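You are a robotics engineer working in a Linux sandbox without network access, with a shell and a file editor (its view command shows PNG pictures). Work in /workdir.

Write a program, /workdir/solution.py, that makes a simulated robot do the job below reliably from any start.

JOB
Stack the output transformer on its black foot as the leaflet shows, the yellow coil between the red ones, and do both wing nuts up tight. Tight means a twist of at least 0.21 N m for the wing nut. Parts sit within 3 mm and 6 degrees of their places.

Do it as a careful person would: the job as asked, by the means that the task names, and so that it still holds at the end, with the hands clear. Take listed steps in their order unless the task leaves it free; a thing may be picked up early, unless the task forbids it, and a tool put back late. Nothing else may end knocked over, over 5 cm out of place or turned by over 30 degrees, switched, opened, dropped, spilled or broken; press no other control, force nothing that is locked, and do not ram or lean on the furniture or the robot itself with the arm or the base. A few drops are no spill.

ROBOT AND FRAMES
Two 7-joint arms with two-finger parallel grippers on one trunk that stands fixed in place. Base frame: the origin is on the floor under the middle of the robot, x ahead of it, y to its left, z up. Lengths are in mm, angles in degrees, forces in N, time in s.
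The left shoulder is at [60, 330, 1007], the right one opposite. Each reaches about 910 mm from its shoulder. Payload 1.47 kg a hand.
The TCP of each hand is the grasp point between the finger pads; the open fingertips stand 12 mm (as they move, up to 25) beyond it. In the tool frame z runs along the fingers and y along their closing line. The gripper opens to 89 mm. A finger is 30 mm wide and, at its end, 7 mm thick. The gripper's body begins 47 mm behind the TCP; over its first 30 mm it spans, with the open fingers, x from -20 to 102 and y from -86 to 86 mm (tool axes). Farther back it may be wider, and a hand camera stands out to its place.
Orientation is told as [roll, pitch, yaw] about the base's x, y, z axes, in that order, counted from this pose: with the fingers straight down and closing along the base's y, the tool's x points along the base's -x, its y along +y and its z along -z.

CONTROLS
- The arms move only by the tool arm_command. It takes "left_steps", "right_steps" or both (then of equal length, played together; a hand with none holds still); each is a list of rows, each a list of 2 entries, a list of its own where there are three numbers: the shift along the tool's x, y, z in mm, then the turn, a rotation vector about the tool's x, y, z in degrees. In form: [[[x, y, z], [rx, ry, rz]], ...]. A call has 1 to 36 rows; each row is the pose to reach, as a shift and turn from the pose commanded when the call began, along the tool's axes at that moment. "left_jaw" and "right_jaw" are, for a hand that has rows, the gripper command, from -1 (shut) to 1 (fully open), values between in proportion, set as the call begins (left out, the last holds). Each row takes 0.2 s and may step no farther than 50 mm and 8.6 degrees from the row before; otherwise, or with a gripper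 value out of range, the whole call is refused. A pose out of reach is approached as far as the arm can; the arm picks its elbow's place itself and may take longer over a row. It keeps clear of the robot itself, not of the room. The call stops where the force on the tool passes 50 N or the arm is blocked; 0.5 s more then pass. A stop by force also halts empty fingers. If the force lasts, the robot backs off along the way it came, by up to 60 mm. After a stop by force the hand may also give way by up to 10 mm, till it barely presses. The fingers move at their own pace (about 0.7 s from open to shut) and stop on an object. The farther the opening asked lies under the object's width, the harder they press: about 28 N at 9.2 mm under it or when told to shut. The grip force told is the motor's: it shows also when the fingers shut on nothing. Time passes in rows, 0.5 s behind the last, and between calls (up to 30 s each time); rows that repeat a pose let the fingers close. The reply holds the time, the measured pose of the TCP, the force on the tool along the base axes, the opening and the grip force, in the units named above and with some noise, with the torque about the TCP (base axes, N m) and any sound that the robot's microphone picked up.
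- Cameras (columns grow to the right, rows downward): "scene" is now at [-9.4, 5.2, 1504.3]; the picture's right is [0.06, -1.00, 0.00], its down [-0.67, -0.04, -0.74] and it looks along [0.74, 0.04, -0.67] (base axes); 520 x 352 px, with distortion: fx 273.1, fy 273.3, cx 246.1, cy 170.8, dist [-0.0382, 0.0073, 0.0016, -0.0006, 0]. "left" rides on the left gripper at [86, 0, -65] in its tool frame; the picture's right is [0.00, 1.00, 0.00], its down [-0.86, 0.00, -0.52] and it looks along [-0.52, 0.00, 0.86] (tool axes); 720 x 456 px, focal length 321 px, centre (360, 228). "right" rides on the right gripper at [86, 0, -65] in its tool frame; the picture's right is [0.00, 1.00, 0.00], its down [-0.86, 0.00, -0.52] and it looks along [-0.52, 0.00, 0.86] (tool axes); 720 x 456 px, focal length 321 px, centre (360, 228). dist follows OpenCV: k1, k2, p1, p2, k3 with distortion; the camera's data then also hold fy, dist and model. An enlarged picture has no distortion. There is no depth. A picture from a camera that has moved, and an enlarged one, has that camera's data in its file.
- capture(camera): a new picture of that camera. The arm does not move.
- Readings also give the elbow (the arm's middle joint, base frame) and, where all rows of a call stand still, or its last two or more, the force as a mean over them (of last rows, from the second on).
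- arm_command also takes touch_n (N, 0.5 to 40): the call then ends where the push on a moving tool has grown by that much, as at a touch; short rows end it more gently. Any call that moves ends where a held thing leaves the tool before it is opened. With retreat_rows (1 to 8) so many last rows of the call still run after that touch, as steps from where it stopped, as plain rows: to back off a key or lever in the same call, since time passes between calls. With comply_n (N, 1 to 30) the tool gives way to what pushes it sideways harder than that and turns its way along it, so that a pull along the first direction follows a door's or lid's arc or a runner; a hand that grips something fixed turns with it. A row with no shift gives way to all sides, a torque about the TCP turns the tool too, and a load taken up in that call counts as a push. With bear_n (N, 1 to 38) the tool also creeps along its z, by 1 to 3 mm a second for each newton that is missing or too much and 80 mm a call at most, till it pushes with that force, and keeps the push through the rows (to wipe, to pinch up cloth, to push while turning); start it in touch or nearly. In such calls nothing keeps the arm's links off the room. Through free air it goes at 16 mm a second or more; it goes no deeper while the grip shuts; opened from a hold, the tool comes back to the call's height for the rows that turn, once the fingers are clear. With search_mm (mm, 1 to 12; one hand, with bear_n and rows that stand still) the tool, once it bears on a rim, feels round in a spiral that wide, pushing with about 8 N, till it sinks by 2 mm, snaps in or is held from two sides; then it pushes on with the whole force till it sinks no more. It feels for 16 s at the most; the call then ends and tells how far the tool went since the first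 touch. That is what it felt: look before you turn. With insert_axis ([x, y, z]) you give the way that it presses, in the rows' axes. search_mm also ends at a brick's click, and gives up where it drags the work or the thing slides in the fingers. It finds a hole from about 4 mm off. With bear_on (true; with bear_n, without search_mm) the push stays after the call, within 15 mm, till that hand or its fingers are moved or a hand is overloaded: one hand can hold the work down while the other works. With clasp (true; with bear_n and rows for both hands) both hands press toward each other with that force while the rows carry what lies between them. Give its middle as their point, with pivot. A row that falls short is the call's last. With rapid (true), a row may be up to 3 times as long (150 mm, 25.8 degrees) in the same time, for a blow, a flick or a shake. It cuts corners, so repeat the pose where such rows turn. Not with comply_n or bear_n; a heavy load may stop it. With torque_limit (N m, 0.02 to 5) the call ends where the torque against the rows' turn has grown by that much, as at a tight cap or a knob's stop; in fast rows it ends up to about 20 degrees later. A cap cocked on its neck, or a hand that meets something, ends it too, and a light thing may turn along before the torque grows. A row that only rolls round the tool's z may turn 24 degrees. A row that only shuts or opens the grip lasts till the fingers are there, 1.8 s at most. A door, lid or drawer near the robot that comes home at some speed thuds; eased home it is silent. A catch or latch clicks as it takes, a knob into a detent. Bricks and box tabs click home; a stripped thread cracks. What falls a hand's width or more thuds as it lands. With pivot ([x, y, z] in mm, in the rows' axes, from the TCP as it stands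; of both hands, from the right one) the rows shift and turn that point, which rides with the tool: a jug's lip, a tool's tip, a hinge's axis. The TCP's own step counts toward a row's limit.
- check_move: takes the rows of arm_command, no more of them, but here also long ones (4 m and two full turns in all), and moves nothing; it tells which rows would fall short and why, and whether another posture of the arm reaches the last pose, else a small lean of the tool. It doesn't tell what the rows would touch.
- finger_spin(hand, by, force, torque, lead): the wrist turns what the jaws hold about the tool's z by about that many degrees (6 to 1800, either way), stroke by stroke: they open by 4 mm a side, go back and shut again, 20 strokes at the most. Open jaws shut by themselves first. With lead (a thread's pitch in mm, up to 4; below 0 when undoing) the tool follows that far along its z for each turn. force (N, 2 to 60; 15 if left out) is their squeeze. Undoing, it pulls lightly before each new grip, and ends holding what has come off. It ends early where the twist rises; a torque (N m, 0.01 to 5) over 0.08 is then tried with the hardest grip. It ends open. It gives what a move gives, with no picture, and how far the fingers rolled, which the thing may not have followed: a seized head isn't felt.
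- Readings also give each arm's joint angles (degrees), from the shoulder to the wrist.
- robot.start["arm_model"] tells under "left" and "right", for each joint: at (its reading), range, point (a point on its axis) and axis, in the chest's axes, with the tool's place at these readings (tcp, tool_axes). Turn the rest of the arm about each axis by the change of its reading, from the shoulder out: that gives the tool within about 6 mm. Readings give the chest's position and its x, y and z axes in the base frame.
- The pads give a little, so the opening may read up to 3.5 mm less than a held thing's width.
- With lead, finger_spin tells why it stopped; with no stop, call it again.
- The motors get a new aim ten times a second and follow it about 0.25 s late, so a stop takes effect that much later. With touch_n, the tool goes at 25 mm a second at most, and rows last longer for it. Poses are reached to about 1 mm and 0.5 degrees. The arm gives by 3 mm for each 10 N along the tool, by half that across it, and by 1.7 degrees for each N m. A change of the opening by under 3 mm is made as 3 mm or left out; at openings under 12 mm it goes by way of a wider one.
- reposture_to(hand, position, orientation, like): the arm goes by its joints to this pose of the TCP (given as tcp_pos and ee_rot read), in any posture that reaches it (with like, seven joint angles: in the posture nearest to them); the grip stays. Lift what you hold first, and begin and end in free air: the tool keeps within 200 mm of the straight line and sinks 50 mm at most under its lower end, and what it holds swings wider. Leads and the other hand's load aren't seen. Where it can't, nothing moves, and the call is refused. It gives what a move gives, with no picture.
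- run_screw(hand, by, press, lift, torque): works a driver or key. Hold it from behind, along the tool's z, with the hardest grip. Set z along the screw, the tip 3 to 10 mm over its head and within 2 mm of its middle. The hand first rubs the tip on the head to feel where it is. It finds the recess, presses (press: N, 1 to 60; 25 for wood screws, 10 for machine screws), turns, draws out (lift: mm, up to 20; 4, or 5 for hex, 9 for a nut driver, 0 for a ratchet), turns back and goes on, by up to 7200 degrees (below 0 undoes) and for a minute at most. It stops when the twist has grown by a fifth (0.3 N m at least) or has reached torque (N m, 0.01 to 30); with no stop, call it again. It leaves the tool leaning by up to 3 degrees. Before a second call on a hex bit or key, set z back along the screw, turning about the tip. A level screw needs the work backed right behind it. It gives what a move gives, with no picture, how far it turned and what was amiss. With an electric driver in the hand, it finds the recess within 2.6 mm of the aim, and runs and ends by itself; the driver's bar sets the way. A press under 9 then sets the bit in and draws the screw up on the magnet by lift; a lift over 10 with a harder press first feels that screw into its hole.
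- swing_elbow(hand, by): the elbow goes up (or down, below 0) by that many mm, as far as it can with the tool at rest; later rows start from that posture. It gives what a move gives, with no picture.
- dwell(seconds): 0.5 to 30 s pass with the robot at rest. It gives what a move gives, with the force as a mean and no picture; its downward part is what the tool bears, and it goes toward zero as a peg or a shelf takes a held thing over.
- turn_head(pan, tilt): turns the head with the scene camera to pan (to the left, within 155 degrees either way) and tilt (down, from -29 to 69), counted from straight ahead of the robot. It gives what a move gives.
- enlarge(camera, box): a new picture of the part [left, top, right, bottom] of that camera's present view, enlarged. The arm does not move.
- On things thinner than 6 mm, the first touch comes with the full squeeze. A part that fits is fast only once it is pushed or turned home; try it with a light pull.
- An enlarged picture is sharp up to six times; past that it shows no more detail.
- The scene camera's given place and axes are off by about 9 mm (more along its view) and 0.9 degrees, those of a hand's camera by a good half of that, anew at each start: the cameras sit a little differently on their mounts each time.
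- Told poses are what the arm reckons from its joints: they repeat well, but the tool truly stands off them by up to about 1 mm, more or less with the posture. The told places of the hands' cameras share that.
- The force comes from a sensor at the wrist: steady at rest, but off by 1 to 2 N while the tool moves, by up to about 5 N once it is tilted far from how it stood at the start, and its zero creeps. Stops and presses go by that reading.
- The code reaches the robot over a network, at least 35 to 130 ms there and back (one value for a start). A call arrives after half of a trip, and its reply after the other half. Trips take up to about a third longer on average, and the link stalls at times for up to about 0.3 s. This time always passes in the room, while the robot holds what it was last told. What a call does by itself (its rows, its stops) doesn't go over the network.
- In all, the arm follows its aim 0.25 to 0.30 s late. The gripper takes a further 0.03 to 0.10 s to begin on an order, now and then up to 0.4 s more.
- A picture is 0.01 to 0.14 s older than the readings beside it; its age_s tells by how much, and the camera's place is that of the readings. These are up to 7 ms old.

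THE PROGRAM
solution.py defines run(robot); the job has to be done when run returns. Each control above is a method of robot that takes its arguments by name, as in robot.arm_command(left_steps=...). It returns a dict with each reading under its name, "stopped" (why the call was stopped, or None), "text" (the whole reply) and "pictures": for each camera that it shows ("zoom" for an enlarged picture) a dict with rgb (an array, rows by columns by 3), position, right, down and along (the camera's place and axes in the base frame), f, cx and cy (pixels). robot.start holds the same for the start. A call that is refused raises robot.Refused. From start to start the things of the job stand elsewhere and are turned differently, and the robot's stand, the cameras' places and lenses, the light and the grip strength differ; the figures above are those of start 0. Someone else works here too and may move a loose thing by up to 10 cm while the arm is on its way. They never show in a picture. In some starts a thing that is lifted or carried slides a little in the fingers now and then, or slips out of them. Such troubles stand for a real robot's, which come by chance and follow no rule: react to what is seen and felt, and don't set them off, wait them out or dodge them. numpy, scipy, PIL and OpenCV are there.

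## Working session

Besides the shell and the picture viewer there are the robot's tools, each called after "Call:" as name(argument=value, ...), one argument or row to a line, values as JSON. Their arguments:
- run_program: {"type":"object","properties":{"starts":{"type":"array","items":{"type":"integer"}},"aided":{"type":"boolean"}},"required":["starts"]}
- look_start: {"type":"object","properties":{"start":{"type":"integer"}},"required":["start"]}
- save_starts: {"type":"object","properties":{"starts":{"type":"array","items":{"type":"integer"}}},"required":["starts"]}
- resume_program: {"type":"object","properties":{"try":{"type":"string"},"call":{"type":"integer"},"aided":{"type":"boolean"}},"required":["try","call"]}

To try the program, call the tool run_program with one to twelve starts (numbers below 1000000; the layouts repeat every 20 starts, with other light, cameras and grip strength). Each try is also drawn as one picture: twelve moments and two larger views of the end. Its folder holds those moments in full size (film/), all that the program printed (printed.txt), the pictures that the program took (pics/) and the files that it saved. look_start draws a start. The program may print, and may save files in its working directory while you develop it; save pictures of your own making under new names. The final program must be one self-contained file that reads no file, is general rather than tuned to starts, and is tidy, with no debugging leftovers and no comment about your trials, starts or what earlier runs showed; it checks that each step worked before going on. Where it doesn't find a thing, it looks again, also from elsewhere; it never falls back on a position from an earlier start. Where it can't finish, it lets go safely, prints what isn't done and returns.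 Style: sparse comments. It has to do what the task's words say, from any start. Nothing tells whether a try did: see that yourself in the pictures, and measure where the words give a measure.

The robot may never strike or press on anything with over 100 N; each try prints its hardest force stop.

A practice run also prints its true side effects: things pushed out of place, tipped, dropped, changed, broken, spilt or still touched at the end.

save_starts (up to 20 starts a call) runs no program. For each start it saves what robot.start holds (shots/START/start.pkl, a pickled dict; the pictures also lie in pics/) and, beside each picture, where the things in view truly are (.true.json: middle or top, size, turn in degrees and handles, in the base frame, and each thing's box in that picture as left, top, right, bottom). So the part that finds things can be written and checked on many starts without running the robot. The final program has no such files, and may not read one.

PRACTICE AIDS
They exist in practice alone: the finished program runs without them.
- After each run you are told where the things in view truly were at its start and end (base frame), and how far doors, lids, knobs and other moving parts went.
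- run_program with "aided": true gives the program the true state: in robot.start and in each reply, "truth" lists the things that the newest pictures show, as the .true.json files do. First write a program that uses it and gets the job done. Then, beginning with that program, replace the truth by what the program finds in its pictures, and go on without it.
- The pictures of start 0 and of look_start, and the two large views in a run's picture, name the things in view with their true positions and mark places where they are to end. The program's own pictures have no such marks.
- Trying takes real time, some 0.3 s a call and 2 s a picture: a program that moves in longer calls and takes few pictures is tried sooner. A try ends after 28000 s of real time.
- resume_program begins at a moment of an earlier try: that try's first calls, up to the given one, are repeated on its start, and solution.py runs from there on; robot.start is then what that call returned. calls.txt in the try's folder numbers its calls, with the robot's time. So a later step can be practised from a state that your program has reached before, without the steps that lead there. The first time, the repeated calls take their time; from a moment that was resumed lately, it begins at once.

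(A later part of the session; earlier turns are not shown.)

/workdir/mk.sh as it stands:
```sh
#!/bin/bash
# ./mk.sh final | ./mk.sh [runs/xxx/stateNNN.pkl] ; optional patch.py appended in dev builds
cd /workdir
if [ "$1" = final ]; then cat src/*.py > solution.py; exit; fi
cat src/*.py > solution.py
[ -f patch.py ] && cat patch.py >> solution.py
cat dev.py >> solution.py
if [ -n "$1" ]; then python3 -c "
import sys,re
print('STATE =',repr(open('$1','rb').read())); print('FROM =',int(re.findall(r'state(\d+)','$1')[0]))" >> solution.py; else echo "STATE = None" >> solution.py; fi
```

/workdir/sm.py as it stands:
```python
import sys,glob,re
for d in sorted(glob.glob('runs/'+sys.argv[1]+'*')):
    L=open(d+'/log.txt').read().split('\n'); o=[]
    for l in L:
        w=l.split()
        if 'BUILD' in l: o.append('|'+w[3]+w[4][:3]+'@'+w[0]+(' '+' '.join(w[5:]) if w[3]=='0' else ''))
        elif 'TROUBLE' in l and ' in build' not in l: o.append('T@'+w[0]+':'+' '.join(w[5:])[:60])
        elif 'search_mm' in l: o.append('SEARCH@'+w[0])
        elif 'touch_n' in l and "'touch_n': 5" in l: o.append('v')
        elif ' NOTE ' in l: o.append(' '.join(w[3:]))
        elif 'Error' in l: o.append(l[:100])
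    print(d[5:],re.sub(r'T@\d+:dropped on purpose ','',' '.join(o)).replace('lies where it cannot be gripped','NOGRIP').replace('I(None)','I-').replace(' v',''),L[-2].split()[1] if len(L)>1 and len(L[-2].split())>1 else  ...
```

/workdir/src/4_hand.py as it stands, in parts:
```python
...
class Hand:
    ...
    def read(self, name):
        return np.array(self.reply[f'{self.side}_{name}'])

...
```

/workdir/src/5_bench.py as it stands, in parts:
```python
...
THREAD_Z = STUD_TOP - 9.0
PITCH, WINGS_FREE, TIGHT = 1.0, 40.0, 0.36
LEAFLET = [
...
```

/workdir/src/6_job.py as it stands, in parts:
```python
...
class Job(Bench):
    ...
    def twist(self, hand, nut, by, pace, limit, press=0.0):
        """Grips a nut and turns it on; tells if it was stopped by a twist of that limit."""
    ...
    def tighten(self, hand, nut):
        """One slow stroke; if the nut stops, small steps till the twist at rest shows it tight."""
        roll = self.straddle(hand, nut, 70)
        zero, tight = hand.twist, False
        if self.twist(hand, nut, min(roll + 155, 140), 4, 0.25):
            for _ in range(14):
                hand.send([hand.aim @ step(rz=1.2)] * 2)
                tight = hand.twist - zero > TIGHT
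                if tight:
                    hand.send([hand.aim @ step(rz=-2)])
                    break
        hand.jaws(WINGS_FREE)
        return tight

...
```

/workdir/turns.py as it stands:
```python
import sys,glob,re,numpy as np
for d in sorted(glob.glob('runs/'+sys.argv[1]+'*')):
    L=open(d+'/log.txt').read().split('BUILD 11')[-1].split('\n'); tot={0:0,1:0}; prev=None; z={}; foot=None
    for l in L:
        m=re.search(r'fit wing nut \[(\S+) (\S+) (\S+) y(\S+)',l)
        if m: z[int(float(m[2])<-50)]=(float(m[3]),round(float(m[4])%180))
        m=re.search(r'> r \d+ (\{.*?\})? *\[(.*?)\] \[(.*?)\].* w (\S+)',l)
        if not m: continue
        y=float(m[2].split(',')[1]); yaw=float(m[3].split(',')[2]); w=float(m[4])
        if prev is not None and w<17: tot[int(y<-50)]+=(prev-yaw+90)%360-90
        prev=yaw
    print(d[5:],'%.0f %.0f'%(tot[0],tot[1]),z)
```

Call:
resume_program(
  try="028_start44",
  call=145,
)

```text
start 44: the program ran to its end; ended at 1378 s after 763 calls; force stops 0; side effects: none; picture: runs/038_start44/film.png
truly, at the start (base frame, mm): three-legged iron core middle [756.0, 170.0, 782.0], turned -90.0 degrees; red coil middle [706.0, 305.0, 763.0], turned -90.0 degrees; yellow coil middle [788.0, 305.0, 763.0], turned -90.0 degrees; red coil middle [624.0, 305.0, 763.0], turned -90.0 degrees; iron bar middle [656.0, 170.0, 771.0], turned -90.0 degrees; steel clamp channel middle [711.0, -260.0, 768.0], turned -90.0 degrees; terminal strip middle [781.0, -260.0, 770.0], turned -90.0 degrees; white collar middle [641.0, -230.0, 764.0], turned -90.0 degrees; white collar middle [641.0, -290.0, 764.0], turned -90.0 degrees; wing nut middle [691.0, -410.0, 766.0], turned -20.0 degrees; wing nut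 middle [771.0, -410.0, 766.0], turned 10.0 degrees; transformer foot middle [696.0, -50.0, 808.0], turned -90.0 degrees; transformer board middle [686.0, -50.0, 758.0], turned -90.0 degrees
truly, at the end (base frame, mm): three-legged iron core middle [696.0, -50.0, 786.0], turned -90.0 degrees; red coil middle [696.0, -51.0, 780.0], turned -90.0 degrees; yellow coil middle [696.0, -51.0, 792.0], turned -89.0 degrees; red coil middle [696.0, -51.0, 804.0], turned -90.0 degrees; steel clamp channel middle [696.0, -50.0, 821.0], turned -90.0 degrees; terminal strip middle [697.0, -50.0, 846.0], turned -91.0 degrees; wing nut middle [696.0, -104.0, 854.0], turned -132.0 degrees; wing nut middle [697.0, 4.0, 854.0], turned -66.0 degrees; teal t-shirt middle [684.0, 491.0, 789.0], its own corners (two of the hem, then the upper outer ends) [[692.0, 398.0, 748.0], [665.0, 502.0, 747.0], [813.0, 411.0, 757.0], [624.0, 422.0, 746.0]], the middle of its top edge [716.0, 602.0, 750.0], 12% lying open; folded teal t-shirt middle [707.0, -633.0, 774.0], turned -89.0 degrees; folded teal t-shirt middle [713.0, -628.0, 754.0], turned -91.0 degrees; transformer foot middle [696.0, -50.0, 808.0], turned -91.0 degrees; transformer board middle [686.0, -50.0, 758.0], turned -90.0 degrees
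```

```bash
cd /workdir && ./mk.sh; python3 sm.py 038; grep EXP runs/038_start44/log.txt | cut -c1-420
```

```text
038_start44 |8str@145 |9win@160 |10win@175 |11up@190 R R t t t t t T T T 1378s
423 770s EXP 3 from -25 to -28 -48:0.00 -51:0.00 -54:0.02 -56:0.54
466 826s EXP -106 from -47 to -79 -70:0.00 -73:0.02 -76:0.04 -79:0.10 -80:0.00 -83:0.00 -87:0.02 -90:0.03 88:0.36 87:0.38 85:0.41 84:0.39 82:0.39 81:0.50 79:0.43 78:0.49 76:0.44 74:0.35 73:0.44 72:0.34 70:0.46 68:0.28 67:0.41 66:0.43 64:0.34 63:0.43 61:0.34 60:0.41 58:0.41 57:0.47 55:0.42 54:0.56
502 874s EXP 3 from -28 to -44 -50:-0.01 -53:0.00 -56:0.01 -59:0.05 -61:-0.02 -63:0.33 -64:0.43 -66:0.36 -68:0.44 -69:0.44 -71:0.32 -72:0.44 -74:0.35 -75:0.40 -77:0.32 -78:0.43 -80:0.43 -81:0.52 -83:0.51 -84:0.51 -86:0.38 -87:0.64 -88:0.64 90:0.63 89:0.71
583 975s EXP -105 from -79 to 79 16:0.48 15:0.51 13:0.52 12:0.49 10:0.50 9:0.48 7:0.42 5:0.42 4:0.38 2:0.39 1:0.37 -1:0.35 -2:0.33 -4:0.29 -5:0.30 -7:0.22 -8:0.28 -10:0.25 -11:0.25 -13:0.26 -14:0.20 -16:0.22 -17:0.28 -19:0.24 -20:0.18 -22:0.20 -24:0.13 -25:0.13 -27:0.13 -28:0.09 -30:0.06 -31:0.05
664 1075s EXP 3 from -43 to -67 53:0.51 52:0.51 51:0.49 49:0.51 48:0.49 46:0.32 44:0.46 43:0.43 41:0.43 40:0.42 38:0.36 37:0.37 35:0.32 34:0.31 32:0.28 31:0.27 29:0.28 27:0.25 26:0.29 25:0.21 23:0.24 22:0.12 20:0.16 19:0.20 17:0.22 16:0.21 14:0.18 13:0.13 11:0.15 9:0.09 8:0.05 6:0.03
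745 1175s EXP -105 from 79 to 67 -4:0.45 -5:0.39 -7:0.40 -8:0.34 -10:0.36 -12:0.34 -13:0.35 -15:0.34 -16:0.32 -18:0.26 -19:0.28 -21:0.26 -22:0.28 -24:0.24 -25:0.20 -27:0.21 -29:0.22 -30:0.14 -31:0.25 -33:0.21 -35:0.19 -36:0.18 -37:0.15 -39:0.08 -41:0.10 -42:0.06 -44:0.04 -47:0.01 -50:-0.07 -53:-0.11 -56:-0.16 -59:-0.22
826 1275s EXP -105 from 67 to 56 -17:0.47 -18:0.40 -20:0.43 -21:0.41 -23:0.35 -24:0.31 -26:0.33 -28:0.30 -29:0.26 -31:0.21 -32:0.28 -34:0.28 -35:0.25 -37:0.22 -38:0.20 -40:0.20 -41:0.26 -43:0.23 -44:0.22 -46:0.19 -47:0.15 -49:0.13 -50:0.09 -52:0.09 -53:0.05 -55:0.03 -58:-0.03 -61:-0.08 -64:-0.12 -68:-0.17 -70:-0.23 -74:-0.28
907 1375s EXP -105 from 56 to 49 -28:0.39 -29:0.39 -31:0.36 -32:0.33 -34:0.26 -36:0.29 -37:0.27 -39:0.23 -40:0.26 -42:0.25 -43:0.27 -45:0.24 -46:0.25 -48:0.18 -49:0.26 -51:0.20 -52:0.22 -54:0.19 -56:0.16 -57:0.12 -59:0.10 -60:0.09 -62:0.06 -63:0.02 -66:-0.03 -69:-0.06 -72:-0.13 -76:-0.18 -79:-0.23 -82:-0.28 -85:-0.36 -88:-0.35
```

```bash
cd /workdir; sed -i 's/PITCH, WINGS_FREE, TIGHT = 1.0, 40.0, 0.36/PITCH, WINGS_FREE, TIGHT = 1.0, 40.0, 0.42/' src/5_bench.py && sed -i 's/            for _ in range(14):\n                hand.send/X/' src/6_job.py && python3 - <<'E'
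p='/workdir/src/6_job.py'; s=open(p).read()
s=s.replace("""        if self.twist(hand, nut, min(roll + 155, 140), 4, 0.25):
            for _ in range(14):""","""        if self.twist(hand, nut, min(roll + 145, 140), 4, 0.25):
            for _ in range(20):""")
open(p,'w').write(s)
E
grep -n "TIGHT\|range(20)" src/*.py; ./mk.sh; cat > end.py <<'E'
import sys,glob
E
```

```text
src/5_bench.py:36:PITCH, WINGS_FREE, TIGHT = 1.0, 40.0, 0.42
src/6_job.py:397:        for stroke in range(20):
src/6_job.py:410:            for _ in range(20):
src/6_job.py:412:                tight = hand.twist - zero > TIGHT
```

Call:
run_program(
  starts=[51,52,53,54,55,56,57,58],
)

```text
start 51: the program ran to its end; ended at 930 s after 508 calls; force stops 0; side effects: none; picture: runs/039_start51/film.png
truly, at the start (base frame, mm): three-legged iron core middle [756.0, 170.0, 782.0], turned -90.0 degrees; red coil middle [706.0, 305.0, 763.0], turned -90.0 degrees; yellow coil middle [788.0, 305.0, 763.0], turned -90.0 degrees; red coil middle [624.0, 305.0, 763.0], turned -90.0 degrees; iron bar middle [656.0, 170.0, 771.0], turned -90.0 degrees; steel clamp channel middle [711.0, -260.0, 768.0], turned -90.0 degrees; terminal strip middle [781.0, -260.0, 770.0], turned -90.0 degrees; white collar middle [641.0, -230.0, 764.0], turned -90.0 degrees; white collar middle [641.0, -290.0, 764.0], turned -90.0 degrees; wing nut middle [691.0, -410.0, 766.0], turned -20.0 degrees; wing nut middle [771.0, -410.0, 766.0], turned 10.0 degrees; teal t-shirt middle [684.0, 491.0, 789.0], its own corners (two of the hem, then the upper outer ends) [[692.0, 398.0, 748.0], [665.0, 502.0, 747.0], [813.0, 411.0, 757.0], [624.0, 422.0, 746.0]], the middle of its top edge [716.0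, 602.0, 750.0], 12% lying open
truly, at the end (base frame, mm): three-legged iron core middle [696.0, -51.0, 786.0], turned -90.0 degrees; red coil middle [695.0, -52.0, 780.0], turned -91.0 degrees; yellow coil middle [696.0, -51.0, 792.0], turned -90.0 degrees; red coil middle [696.0, -52.0, 804.0], turned -90.0 degrees; steel clamp channel middle [697.0, -51.0, 821.0], turned -91.0 degrees; terminal strip middle [697.0, -50.0, 846.0], turned -90.0 degrees; wing nut middle [696.0, -105.0, 854.0], turned -70.0 degrees; wing nut middle [697.0, 3.0, 854.0], turned -24.0 degrees; teal t-shirt middle [684.0, 491.0, 789.0], its own corners (two of the hem, then the upper outer ends) [[692.0, 398.0, 748.0], [665.0, 502.0, 747.0], [813.0, 411.0, 757.0], [624.0, 422.0, 746.0]], the middle of its top edge [716.0, 602.0, 750.0], 12% lying open; folded teal t-shirt middle [707.0, -633.0, 774.0], turned -89.0 degrees; folded teal t-shirt middle [713.0, -628.0, 754.0], turned -91.0 degrees; transformer foot middle [696.0, -51.0, 808.0], turned -91.0 degrees; transformer board middle [686.0, -50.0, 758.0], turned -90.0 degrees

start 52: the program ran to its end; ended at 748 s after 428 calls; force stops 0; side effects: none; picture: runs/039_start52/film.png
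truly, at the start (base frame, mm): three-legged iron core middle [756.0, 170.0, 782.0], turned -90.0 degrees; red coil middle [706.0, 305.0, 763.0], turned -90.0 degrees; yellow coil middle [788.0, 305.0, 763.0], turned -90.0 degrees; red coil middle [624.0, 305.0, 763.0], turned -90.0 degrees; iron bar middle [656.0, 170.0, 771.0], turned -90.0 degrees; steel clamp channel middle [711.0, -260.0, 768.0], turned -90.0 degrees; terminal strip middle [781.0, -260.0, 770.0], turned -90.0 degrees; white collar middle [641.0, -230.0, 764.0], turned -90.0 degrees; white collar middle [641.0, -290.0, 764.0], turned -90.0 degrees; wing nut middle [691.0, -410.0, 766.0], turned -20.0 degrees; wing nut middle [771.0, -410.0, 766.0], turned 10.0 degrees; teal t-shirt middle [684.0, 491.0, 789.0], its own corners (two of the hem, then the upper outer ends) [[692.0, 398.0, 748.0], [665.0, 502.0, 747.0], [813.0, 411.0, 757.0], [624.0, 422.0, 746.0]], the middle of its top edge [716.0, 602.0, 750.0], 12% lying open
truly, at the end (base frame, mm): three-legged iron core middle [696.0, -51.0, 786.0], turned -91.0 degrees; red coil middle [696.0, -52.0, 780.0], turned -91.0 degrees; yellow coil middle [696.0, -52.0, 792.0], turned -90.0 degrees; red coil middle [696.0, -52.0, 804.0], turned -90.0 degrees; iron bar middle [696.0, -51.0, 818.0], turned -91.0 degrees; steel clamp channel middle [696.0, -50.0, 821.0], turned -91.0 degrees; terminal strip middle [697.0, -51.0, 846.0], turned -90.0 degrees; wing nut middle [697.0, 3.0, 854.0], turned -30.0 degrees; teal t-shirt middle [684.0, 491.0, 789.0], its own corners (two of the hem, then the upper outer ends) [[692.0, 398.0, 748.0], [665.0, 502.0, 747.0], [813.0, 411.0, 757.0], [624.0, 422.0, 746.0]], the middle of its top edge [716.0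, 602.0, 750.0], 12% lying open; folded teal t-shirt middle [707.0, -633.0, 774.0], turned -89.0 degrees; folded teal t-shirt middle [713.0, -628.0, 754.0], turned -91.0 degrees; transformer foot middle [696.0, -51.0, 808.0], turned -91.0 degrees; transformer board middle [686.0, -50.0, 758.0], turned -90.0 degrees

start 53: the program ran to its end; ended at 791 s after 440 calls; force stops 0; side effects: none; picture: runs/039_start53/film.png
truly, at the start (base frame, mm): three-legged iron core middle [756.0, 170.0, 782.0], turned -90.0 degrees; red coil middle [706.0, 305.0, 763.0], turned -90.0 degrees; yellow coil middle [788.0, 305.0, 763.0], turned -90.0 degrees; red coil middle [624.0, 305.0, 763.0], turned -90.0 degrees; iron bar middle [656.0, 170.0, 771.0], turned -90.0 degrees; steel clamp channel middle [711.0, -260.0, 768.0], turned -90.0 degrees; terminal strip middle [781.0, -260.0, 770.0], turned -90.0 degrees; white collar middle [641.0, -230.0, 764.0], turned -90.0 degrees; white collar middle [641.0, -290.0, 764.0], turned -90.0 degrees; wing nut middle [691.0, -410.0, 766.0], turned -20.0 degrees; wing nut middle [771.0, -410.0, 766.0], turned 10.0 degrees; teal t-shirt middle [684.0, 491.0, 789.0], its own corners (two of the hem, then the upper outer ends) [[692.0, 398.0, 748.0], [665.0, 502.0, 747.0], [813.0, 411.0, 757.0], [624.0, 422.0, 746.0]], the middle of its top edge [716.0, 602.0, 750.0], 12% lying open; transformer foot middle [696.0, -50.0, 808.0], turned -90.0 degrees; transformer board middle [686.0, -50.0, 758.0], turned -90.0 degrees
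truly, at the end (base frame, mm): three-legged iron core middle [696.0, -51.0, 786.0], turned -90.0 degrees; red coil middle [697.0, -51.0, 804.0], turned -90.0 degrees; yellow coil middle [696.0, -50.0, 792.0], turned -90.0 degrees; red coil middle [696.0, -51.0, 780.0], turned -90.0 degrees; iron bar middle [697.0, -50.0, 818.0], turned -91.0 degrees; steel clamp channel middle [697.0, -50.0, 821.0], turned -91.0 degrees; terminal strip middle [697.0, -50.0, 846.0], turned -91.0 degrees; wing nut middle [695.0, -104.0, 854.0], turned -60.0 degrees; wing nut middle [697.0, 4.0, 854.0], turned -30.0 degrees; teal t-shirt middle [684.0, 491.0, 789.0], its own corners (two of the hem, then the upper outer ends) [[692.0, 398.0, 748.0], [665.0, 502.0, 747.0], [813.0, 411.0, 757.0], [624.0, 422.0, 746.0]], the middle of its top edge [716.0, 602.0, 750.0], 12% lying open; folded teal t-shirt middle [707.0, -633.0, 774.0], turned -89.0 degrees; folded teal t-shirt middle [713.0, -628.0, 754.0], turned -91.0 degrees; transformer foot middle [696.0, -50.0, 808.0], turned -91.0 degrees; transformer board middle [686.0, -50.0, 758.0], turned -90.0 degrees

start 54: the program ran to its end; ended at 816 s after 450 calls; force stops 0; side effects: none; picture: runs/039_start54/film.png
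truly, at the start (base frame, mm): three-legged iron core middle [756.0, 170.0, 782.0], turned -90.0 degrees; red coil middle [706.0, 305.0, 763.0], turned -90.0 degrees; yellow coil middle [788.0, 305.0, 763.0], turned -90.0 degrees; red coil middle [624.0, 305.0, 763.0], turned -90.0 degrees; iron bar middle [656.0, 170.0, 771.0], turned -90.0 degrees; steel clamp channel middle [711.0, -260.0, 768.0], turned -90.0 degrees; terminal strip middle [781.0, -260.0, 770.0], turned -90.0 degrees; white collar middle [641.0, -230.0, 764.0], turned -90.0 degrees; white collar middle [641.0, -290.0, 764.0], turned -90.0 degrees; wing nut middle [691.0, -410.0, 766.0], turned -20.0 degrees; wing nut middle [771.0, -410.0, 766.0], turned 10.0 degrees; transformer foot middle [696.0, -50.0, 808.0], turned -90.0 degrees; transformer board middle [686.0, -50.0, 758.0], turned -90.0 degrees
truly, at the end (base frame, mm): three-legged iron core middle [696.0, -51.0, 786.0], turned -91.0 degrees; red coil middle [696.0, -51.0, 780.0], turned -92.0 degrees; yellow coil middle [697.0, -51.0, 792.0], turned -91.0 degrees; red coil middle [696.0, -51.0, 804.0], turned -91.0 degrees; iron bar middle [697.0, -50.0, 818.0], turned -91.0 degrees; steel clamp channel middle [696.0, -50.0, 821.0], turned -91.0 degrees; terminal strip middle [697.0, -50.0, 846.0], turned -91.0 degrees; wing nut middle [697.0, 3.0, 854.0], turned -28.0 degrees; teal t-shirt middle [684.0, 491.0, 789.0], its own corners (two of the hem, then the upper outer ends) [[692.0, 398.0, 748.0], [665.0, 502.0, 747.0], [813.0, 411.0, 757.0], [624.0, 422.0, 746.0]], the middle of its top edge [716.0, 602.0, 750.0], 12% lying open; folded teal t-shirt middle [707.0, -633.0, 774.0], turned -89.0 degrees; folded teal t-shirt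 middle [713.0, -628.0, 754.0], turned -91.0 degrees; transformer foot middle [696.0, -51.0, 808.0], turned -91.0 degrees; transformer board middle [686.0, -50.0, 758.0], turned -90.0 degrees

start 55: the program ran to its end; ended at 771 s after 428 calls; force stops 0; side effects: none; picture: runs/039_start55/film.png
truly, at the start (base frame, mm): three-legged iron core middle [756.0, 170.0, 782.0], turned -90.0 degrees; red coil middle [706.0, 305.0, 763.0], turned -90.0 degrees; yellow coil middle [788.0, 305.0, 763.0], turned -90.0 degrees; red coil middle [624.0, 305.0, 763.0], turned -90.0 degrees; iron bar middle [656.0, 170.0, 771.0], turned -90.0 degrees; steel clamp channel middle [711.0, -260.0, 768.0], turned -90.0 degrees; terminal strip middle [781.0, -260.0, 770.0], turned -90.0 degrees; white collar middle [641.0, -230.0, 764.0], turned -90.0 degrees; white collar middle [641.0, -290.0, 764.0], turned -90.0 degrees; wing nut middle [771.0, -410.0, 766.0], turned 10.0 degrees; folded teal t-shirt middle [707.0, -633.0, 774.0], turned -89.0 degrees; folded teal t-shirt middle [713.0, -628.0, 754.0], turned -91.0 degrees
truly, at the end (base frame, mm): three-legged iron core middle [696.0, -51.0, 786.0], turned -90.0 degrees; red coil middle [697.0, -52.0, 804.0], turned -90.0 degrees; yellow coil middle [697.0, -51.0, 792.0], turned -89.0 degrees; red coil middle [696.0, -52.0, 780.0], turned -90.0 degrees; iron bar middle [697.0, -51.0, 818.0], turned -90.0 degrees; steel clamp channel middle [697.0, -50.0, 821.0], turned -91.0 degrees; terminal strip middle [697.0, -51.0, 846.0], turned -91.0 degrees; wing nut middle [696.0, -105.0, 854.0], turned -69.0 degrees; teal t-shirt middle [684.0, 491.0, 789.0], its own corners (two of the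 hem, then the upper outer ends) [[692.0, 398.0, 748.0], [665.0, 502.0, 747.0], [813.0, 411.0, 757.0], [624.0, 422.0, 746.0]], the middle of its top edge [716.0, 602.0, 750.0], 12% lying open; folded teal t-shirt middle [707.0, -633.0, 774.0], turned -89.0 degrees; folded teal t-shirt middle [713.0, -628.0, 754.0], turned -91.0 degrees; transformer foot middle [696.0, -51.0, 808.0], turned -91.0 degrees; transformer board middle [686.0, -50.0, 758.0], turned -90.0 degrees

start 56: the program ran to its end; ended at 1026 s after 544 calls; force stops 0; side effects: none; picture: runs/039_start56/film.png
truly, at the start (base frame, mm): three-legged iron core middle [756.0, 170.0, 782.0], turned -90.0 degrees; red coil middle [706.0, 305.0, 763.0], turned -90.0 degrees; yellow coil middle [788.0, 305.0, 763.0], turned -90.0 degrees; red coil middle [624.0, 305.0, 763.0], turned -90.0 degrees; iron bar middle [656.0, 170.0, 771.0], turned -90.0 degrees; steel clamp channel middle [711.0, -260.0, 768.0], turned -90.0 degrees; terminal strip middle [781.0, -260.0, 770.0], turned -90.0 degrees; white collar middle [641.0, -230.0, 764.0], turned -90.0 degrees; white collar middle [641.0, -290.0, 764.0], turned -90.0 degrees; wing nut middle [771.0, -410.0, 766.0], turned 10.0 degrees; transformer foot middle [696.0, -50.0, 808.0], turned -90.0 degrees; transformer board middle [686.0, -50.0, 758.0], turned -90.0 degrees
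truly, at the end (base frame, mm): three-legged iron core middle [695.0, -51.0, 786.0], turned -90.0 degrees; red coil middle [695.0, -51.0, 804.0], turned -90.0 degrees; yellow coil middle [695.0, -50.0, 792.0], turned -90.0 degrees; red coil middle [695.0, -51.0, 780.0], turned -90.0 degrees; steel clamp channel middle [695.0, -51.0, 821.0], turned -91.0 degrees; terminal strip middle [696.0, -51.0, 846.0], turned -90.0 degrees; wing nut middle [695.0, -105.0, 854.0], turned -59.0 degrees; wing nut middle [696.0, 3.0, 854.0], turned -32.0 degrees; teal t-shirt middle [684.0, 491.0, 789.0], its own corners (two of the hem, then the upper outer ends) [[692.0, 398.0, 748.0], [665.0, 502.0, 747.0], [813.0, 411.0, 757.0], [624.0, 422.0, 746.0]], the middle of its top edge [716.0, 602.0, 750.0], 12% lying open; folded teal t-shirt middle [707.0, -633.0, 774.0], turned -89.0 degrees; folded teal t-shirt middle [713.0, -628.0, 754.0], turned -91.0 degrees; transformer foot middle [696.0, -51.0, 808.0], turned -90.0 degrees; transformer board middle [686.0, -50.0, 758.0], turned -90.0 degrees

start 57: the program ran to its end; ended at 790 s after 444 calls; force stops 0; side effects: none; picture: runs/039_start57/film.png
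truly, at the start (base frame, mm): three-legged iron core middle [756.0, 170.0, 782.0], turned -90.0 degrees; red coil middle [706.0, 305.0, 763.0], turned -90.0 degrees; yellow coil middle [788.0, 305.0, 763.0], turned -90.0 degrees; red coil middle [624.0, 305.0, 763.0], turned -90.0 degrees; iron bar middle [656.0, 170.0, 771.0], turned -90.0 degrees; steel clamp channel middle [711.0, -260.0, 768.0], turned -90.0 degrees; terminal strip middle [781.0, -260.0, 770.0], turned -90.0 degrees; white collar middle [641.0, -230.0, 764.0], turned -90.0 degrees; white collar middle [641.0, -290.0, 764.0], turned -90.0 degrees; transformer foot middle [696.0, -50.0, 808.0], turned -90.0 degrees; transformer board middle [686.0, -50.0, 758.0], turned -90.0 degrees
truly, at the end (base frame, mm): three-legged iron core middle [696.0, -51.0, 786.0], turned -90.0 degrees; red coil middle [696.0, -51.0, 780.0], turned -90.0 degrees; yellow coil middle [695.0, -51.0, 792.0], turned -90.0 degrees; red coil middle [696.0, -51.0, 804.0], turned -90.0 degrees; iron bar middle [696.0, -51.0, 818.0], turned -91.0 degrees; steel clamp channel middle [696.0, -49.0, 821.0], turned -90.0 degrees; terminal strip middle [697.0, -50.0, 846.0], turned -91.0 degrees; white collar middle [696.0, -104.0, 834.0], turned -60.0 degrees; wing nut middle [695.0, -104.0, 854.0], turned -63.0 degrees; teal t-shirt middle [683.0, 492.0, 789.0], its own corners (two of the hem, then the upper outer ends) [[692.0, 398.0, 748.0], [664.0, 502.0, 747.0], [812.0, 411.0, 757.0], [624.0, 423.0, 746.0]], the middle of its top edge [716.0, 602.0, 750.0], 12% lying open; folded teal t-shirt middle [707.0, -632.0, 774.0], turned -89.0 degrees; folded teal t-shirt middle [713.0, -628.0, 754.0], turned -91.0 degrees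; transformer foot middle [696.0, -50.0, 808.0], turned -91.0 degrees; transformer board middle [686.0, -50.0, 758.0], turned -90.0 degrees

start 58: the program ran to its end; ended at 757 s after 437 calls; force stops 0; side effects: none; picture: runs/039_start58/film.png
truly, at the start (base frame, mm): three-legged iron core middle [756.0, 170.0, 782.0], turned -90.0 degrees; red coil middle [706.0, 305.0, 763.0], turned -90.0 degrees; yellow coil middle [788.0, 305.0, 763.0], turned -90.0 degrees; red coil middle [624.0, 305.0, 763.0], turned -90.0 degrees; iron bar middle [656.0, 170.0, 771.0], turned -90.0 degrees; steel clamp channel middle [711.0, -260.0, 768.0], turned -90.0 degrees; terminal strip middle [781.0, -260.0, 770.0], turned -90.0 degrees; white collar middle [641.0, -230.0, 764.0], turned -90.0 degrees; white collar middle [641.0, -290.0, 764.0], turned -90.0 degrees; wing nut middle [771.0, -410.0, 766.0], turned 10.0 degrees; transformer foot middle [696.0, -50.0, 808.0], turned -90.0 degrees; transformer board middle [686.0, -50.0, 758.0], turned -90.0 degrees
truly, at the end (base frame, mm): three-legged iron core middle [696.0, -51.0, 786.0], turned -91.0 degrees; red coil middle [696.0, -52.0, 780.0], turned -91.0 degrees; yellow coil middle [697.0, -52.0, 792.0], turned -90.0 degrees; red coil middle [697.0, -51.0, 804.0], turned -90.0 degrees; iron bar middle [697.0, -50.0, 818.0], turned -91.0 degrees; steel clamp channel middle [696.0, -50.0, 821.0], turned -90.0 degrees; terminal strip middle [697.0, -50.0, 846.0], turned -90.0 degrees; white collar middle [697.0, 3.0, 834.0], turned -61.0 degrees; wing nut middle [696.0, 3.0, 854.0], turned -29.0 degrees; teal t-shirt middle [684.0, 491.0, 789.0], its own corners (two of the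 hem, then the upper outer ends) [[692.0, 398.0, 748.0], [665.0, 502.0, 747.0], [813.0, 411.0, 757.0], [624.0, 422.0, 746.0]], the middle of its top edge [716.0, 602.0, 750.0], 12% lying open; folded teal t-shirt middle [707.0, -633.0, 774.0], turned -89.0 degrees; folded teal t-shirt middle [713.0, -628.0, 754.0], turned -91.0 degrees; transformer foot middle [696.0, -51.0, 808.0], turned -91.0 degrees; transformer board middle [686.0, -50.0, 758.0], turned -90.0 degrees
```

```bash
cd /workdir && rm end.py; cat > s.sh <<'E'
python3 sm.py $1 | sed 's/ [a-z][a-z][a-z][01]\.[0-9][0-9]/./g; s/stopped in row //g; s/ hand): the held thing left the tool;\?/)SLIP/g; s/ |[0-9]*[a-z]*@[0-9]*/|/g'; python3 turns.py $1 | awk '{printf "%s/%s ",$2,$3}'; cat runs/$1*/printed.txt
E
chmod +x s.sh; ./s.sh 039
```

```text
039_start51 v|..........|||||||||| I- I- I- I- I- I- I- I(0.92,0) SEARCH@260| R R t t t t t t T T T 930s
039_start52 v|...........|||||| SEARCH@129| SEARCH@144|||| R R t t t t t T T T 748s
039_start53 v|...........| T@43:the red coil is not where it was I(0.89,0)|||||| SEARCH@152|| SEARCH@183| SEARCH@199| R R t t t t t T T T 791s
039_start54 v|..........|||||| SEARCH@134|||| I- I- I(0.86,0)| R R t t t t t T T T 816s
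039_start55 v|...........||||||||||| R R t t t t t t T T T 770s
039_start56 v|..........|| T@57:the yellow coil is not where it was I(0.66,0) PUT I(0.62,0)||||| SEARCH@182||| I- I- I- I- I- I- I- I(0.78,0)| R R t t t t t T T T 1026s
039_start57 v|..........||| I(0.88,0)|||| SEARCH@157|||| R R t t t t t t T T T 790s
039_start58 v|........... SEARCH@48||||||||||| R R t t t t t T T T 757s
2296/2354 2319/2328 2315/2310 2316/2308 2294/2343 2319/2319 2295/2342 2316/2313 
```

```bash
cd /workdir && ls && cat mk.sh && wc -l src/*.py
```

```text
ba.pkl
ba.py
base.py
dev.py
dump.py
e1.py
fin.py
kin.py
lens.pkl
lib.py
log.txt
mk.sh
models.py
mont.py
mounts.pkl
mv.py
ov.pkl
ov.py
patch_drop.py
patch_mess.py
patch_tq.py
pics
rect.py
runs
s.sh
shots
sm.py
solution.py
src
src_v1
st.py
start0
sv.pkl
sv.py
t.py
t2.py
t3.py
t4.py
t5.py
t6.py
t7.py
t8.py
t9.py
tq.py
turns.py
vis.py
#!/bin/bash
# ./mk.sh final | ./mk.sh [runs/xxx/stateNNN.pkl] ; optional patch.py appended in dev builds
cd /workdir
if [ "$1" = final ]; then cat src/*.py > solution.py; exit; fi
cat src/*.py > solution.py
[ -f patch.py ] && cat patch.py >> solution.py
cat dev.py >> solution.py
if [ -n "$1" ]; then python3 -c "
import sys,re
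print('STATE =',repr(open('$1','rb').read())); print('FROM =',int(re.findall(r'state(\d+)','$1')[0]))" >> solution.py; else echo "STATE = None" >> solution.py; fi
  170 src/1_geo.py
  169 src/2_parts.py
  355 src/3_see.py
  197 src/4_hand.py
  300 src/5_bench.py
  487 src/6_job.py
 1678 total
```

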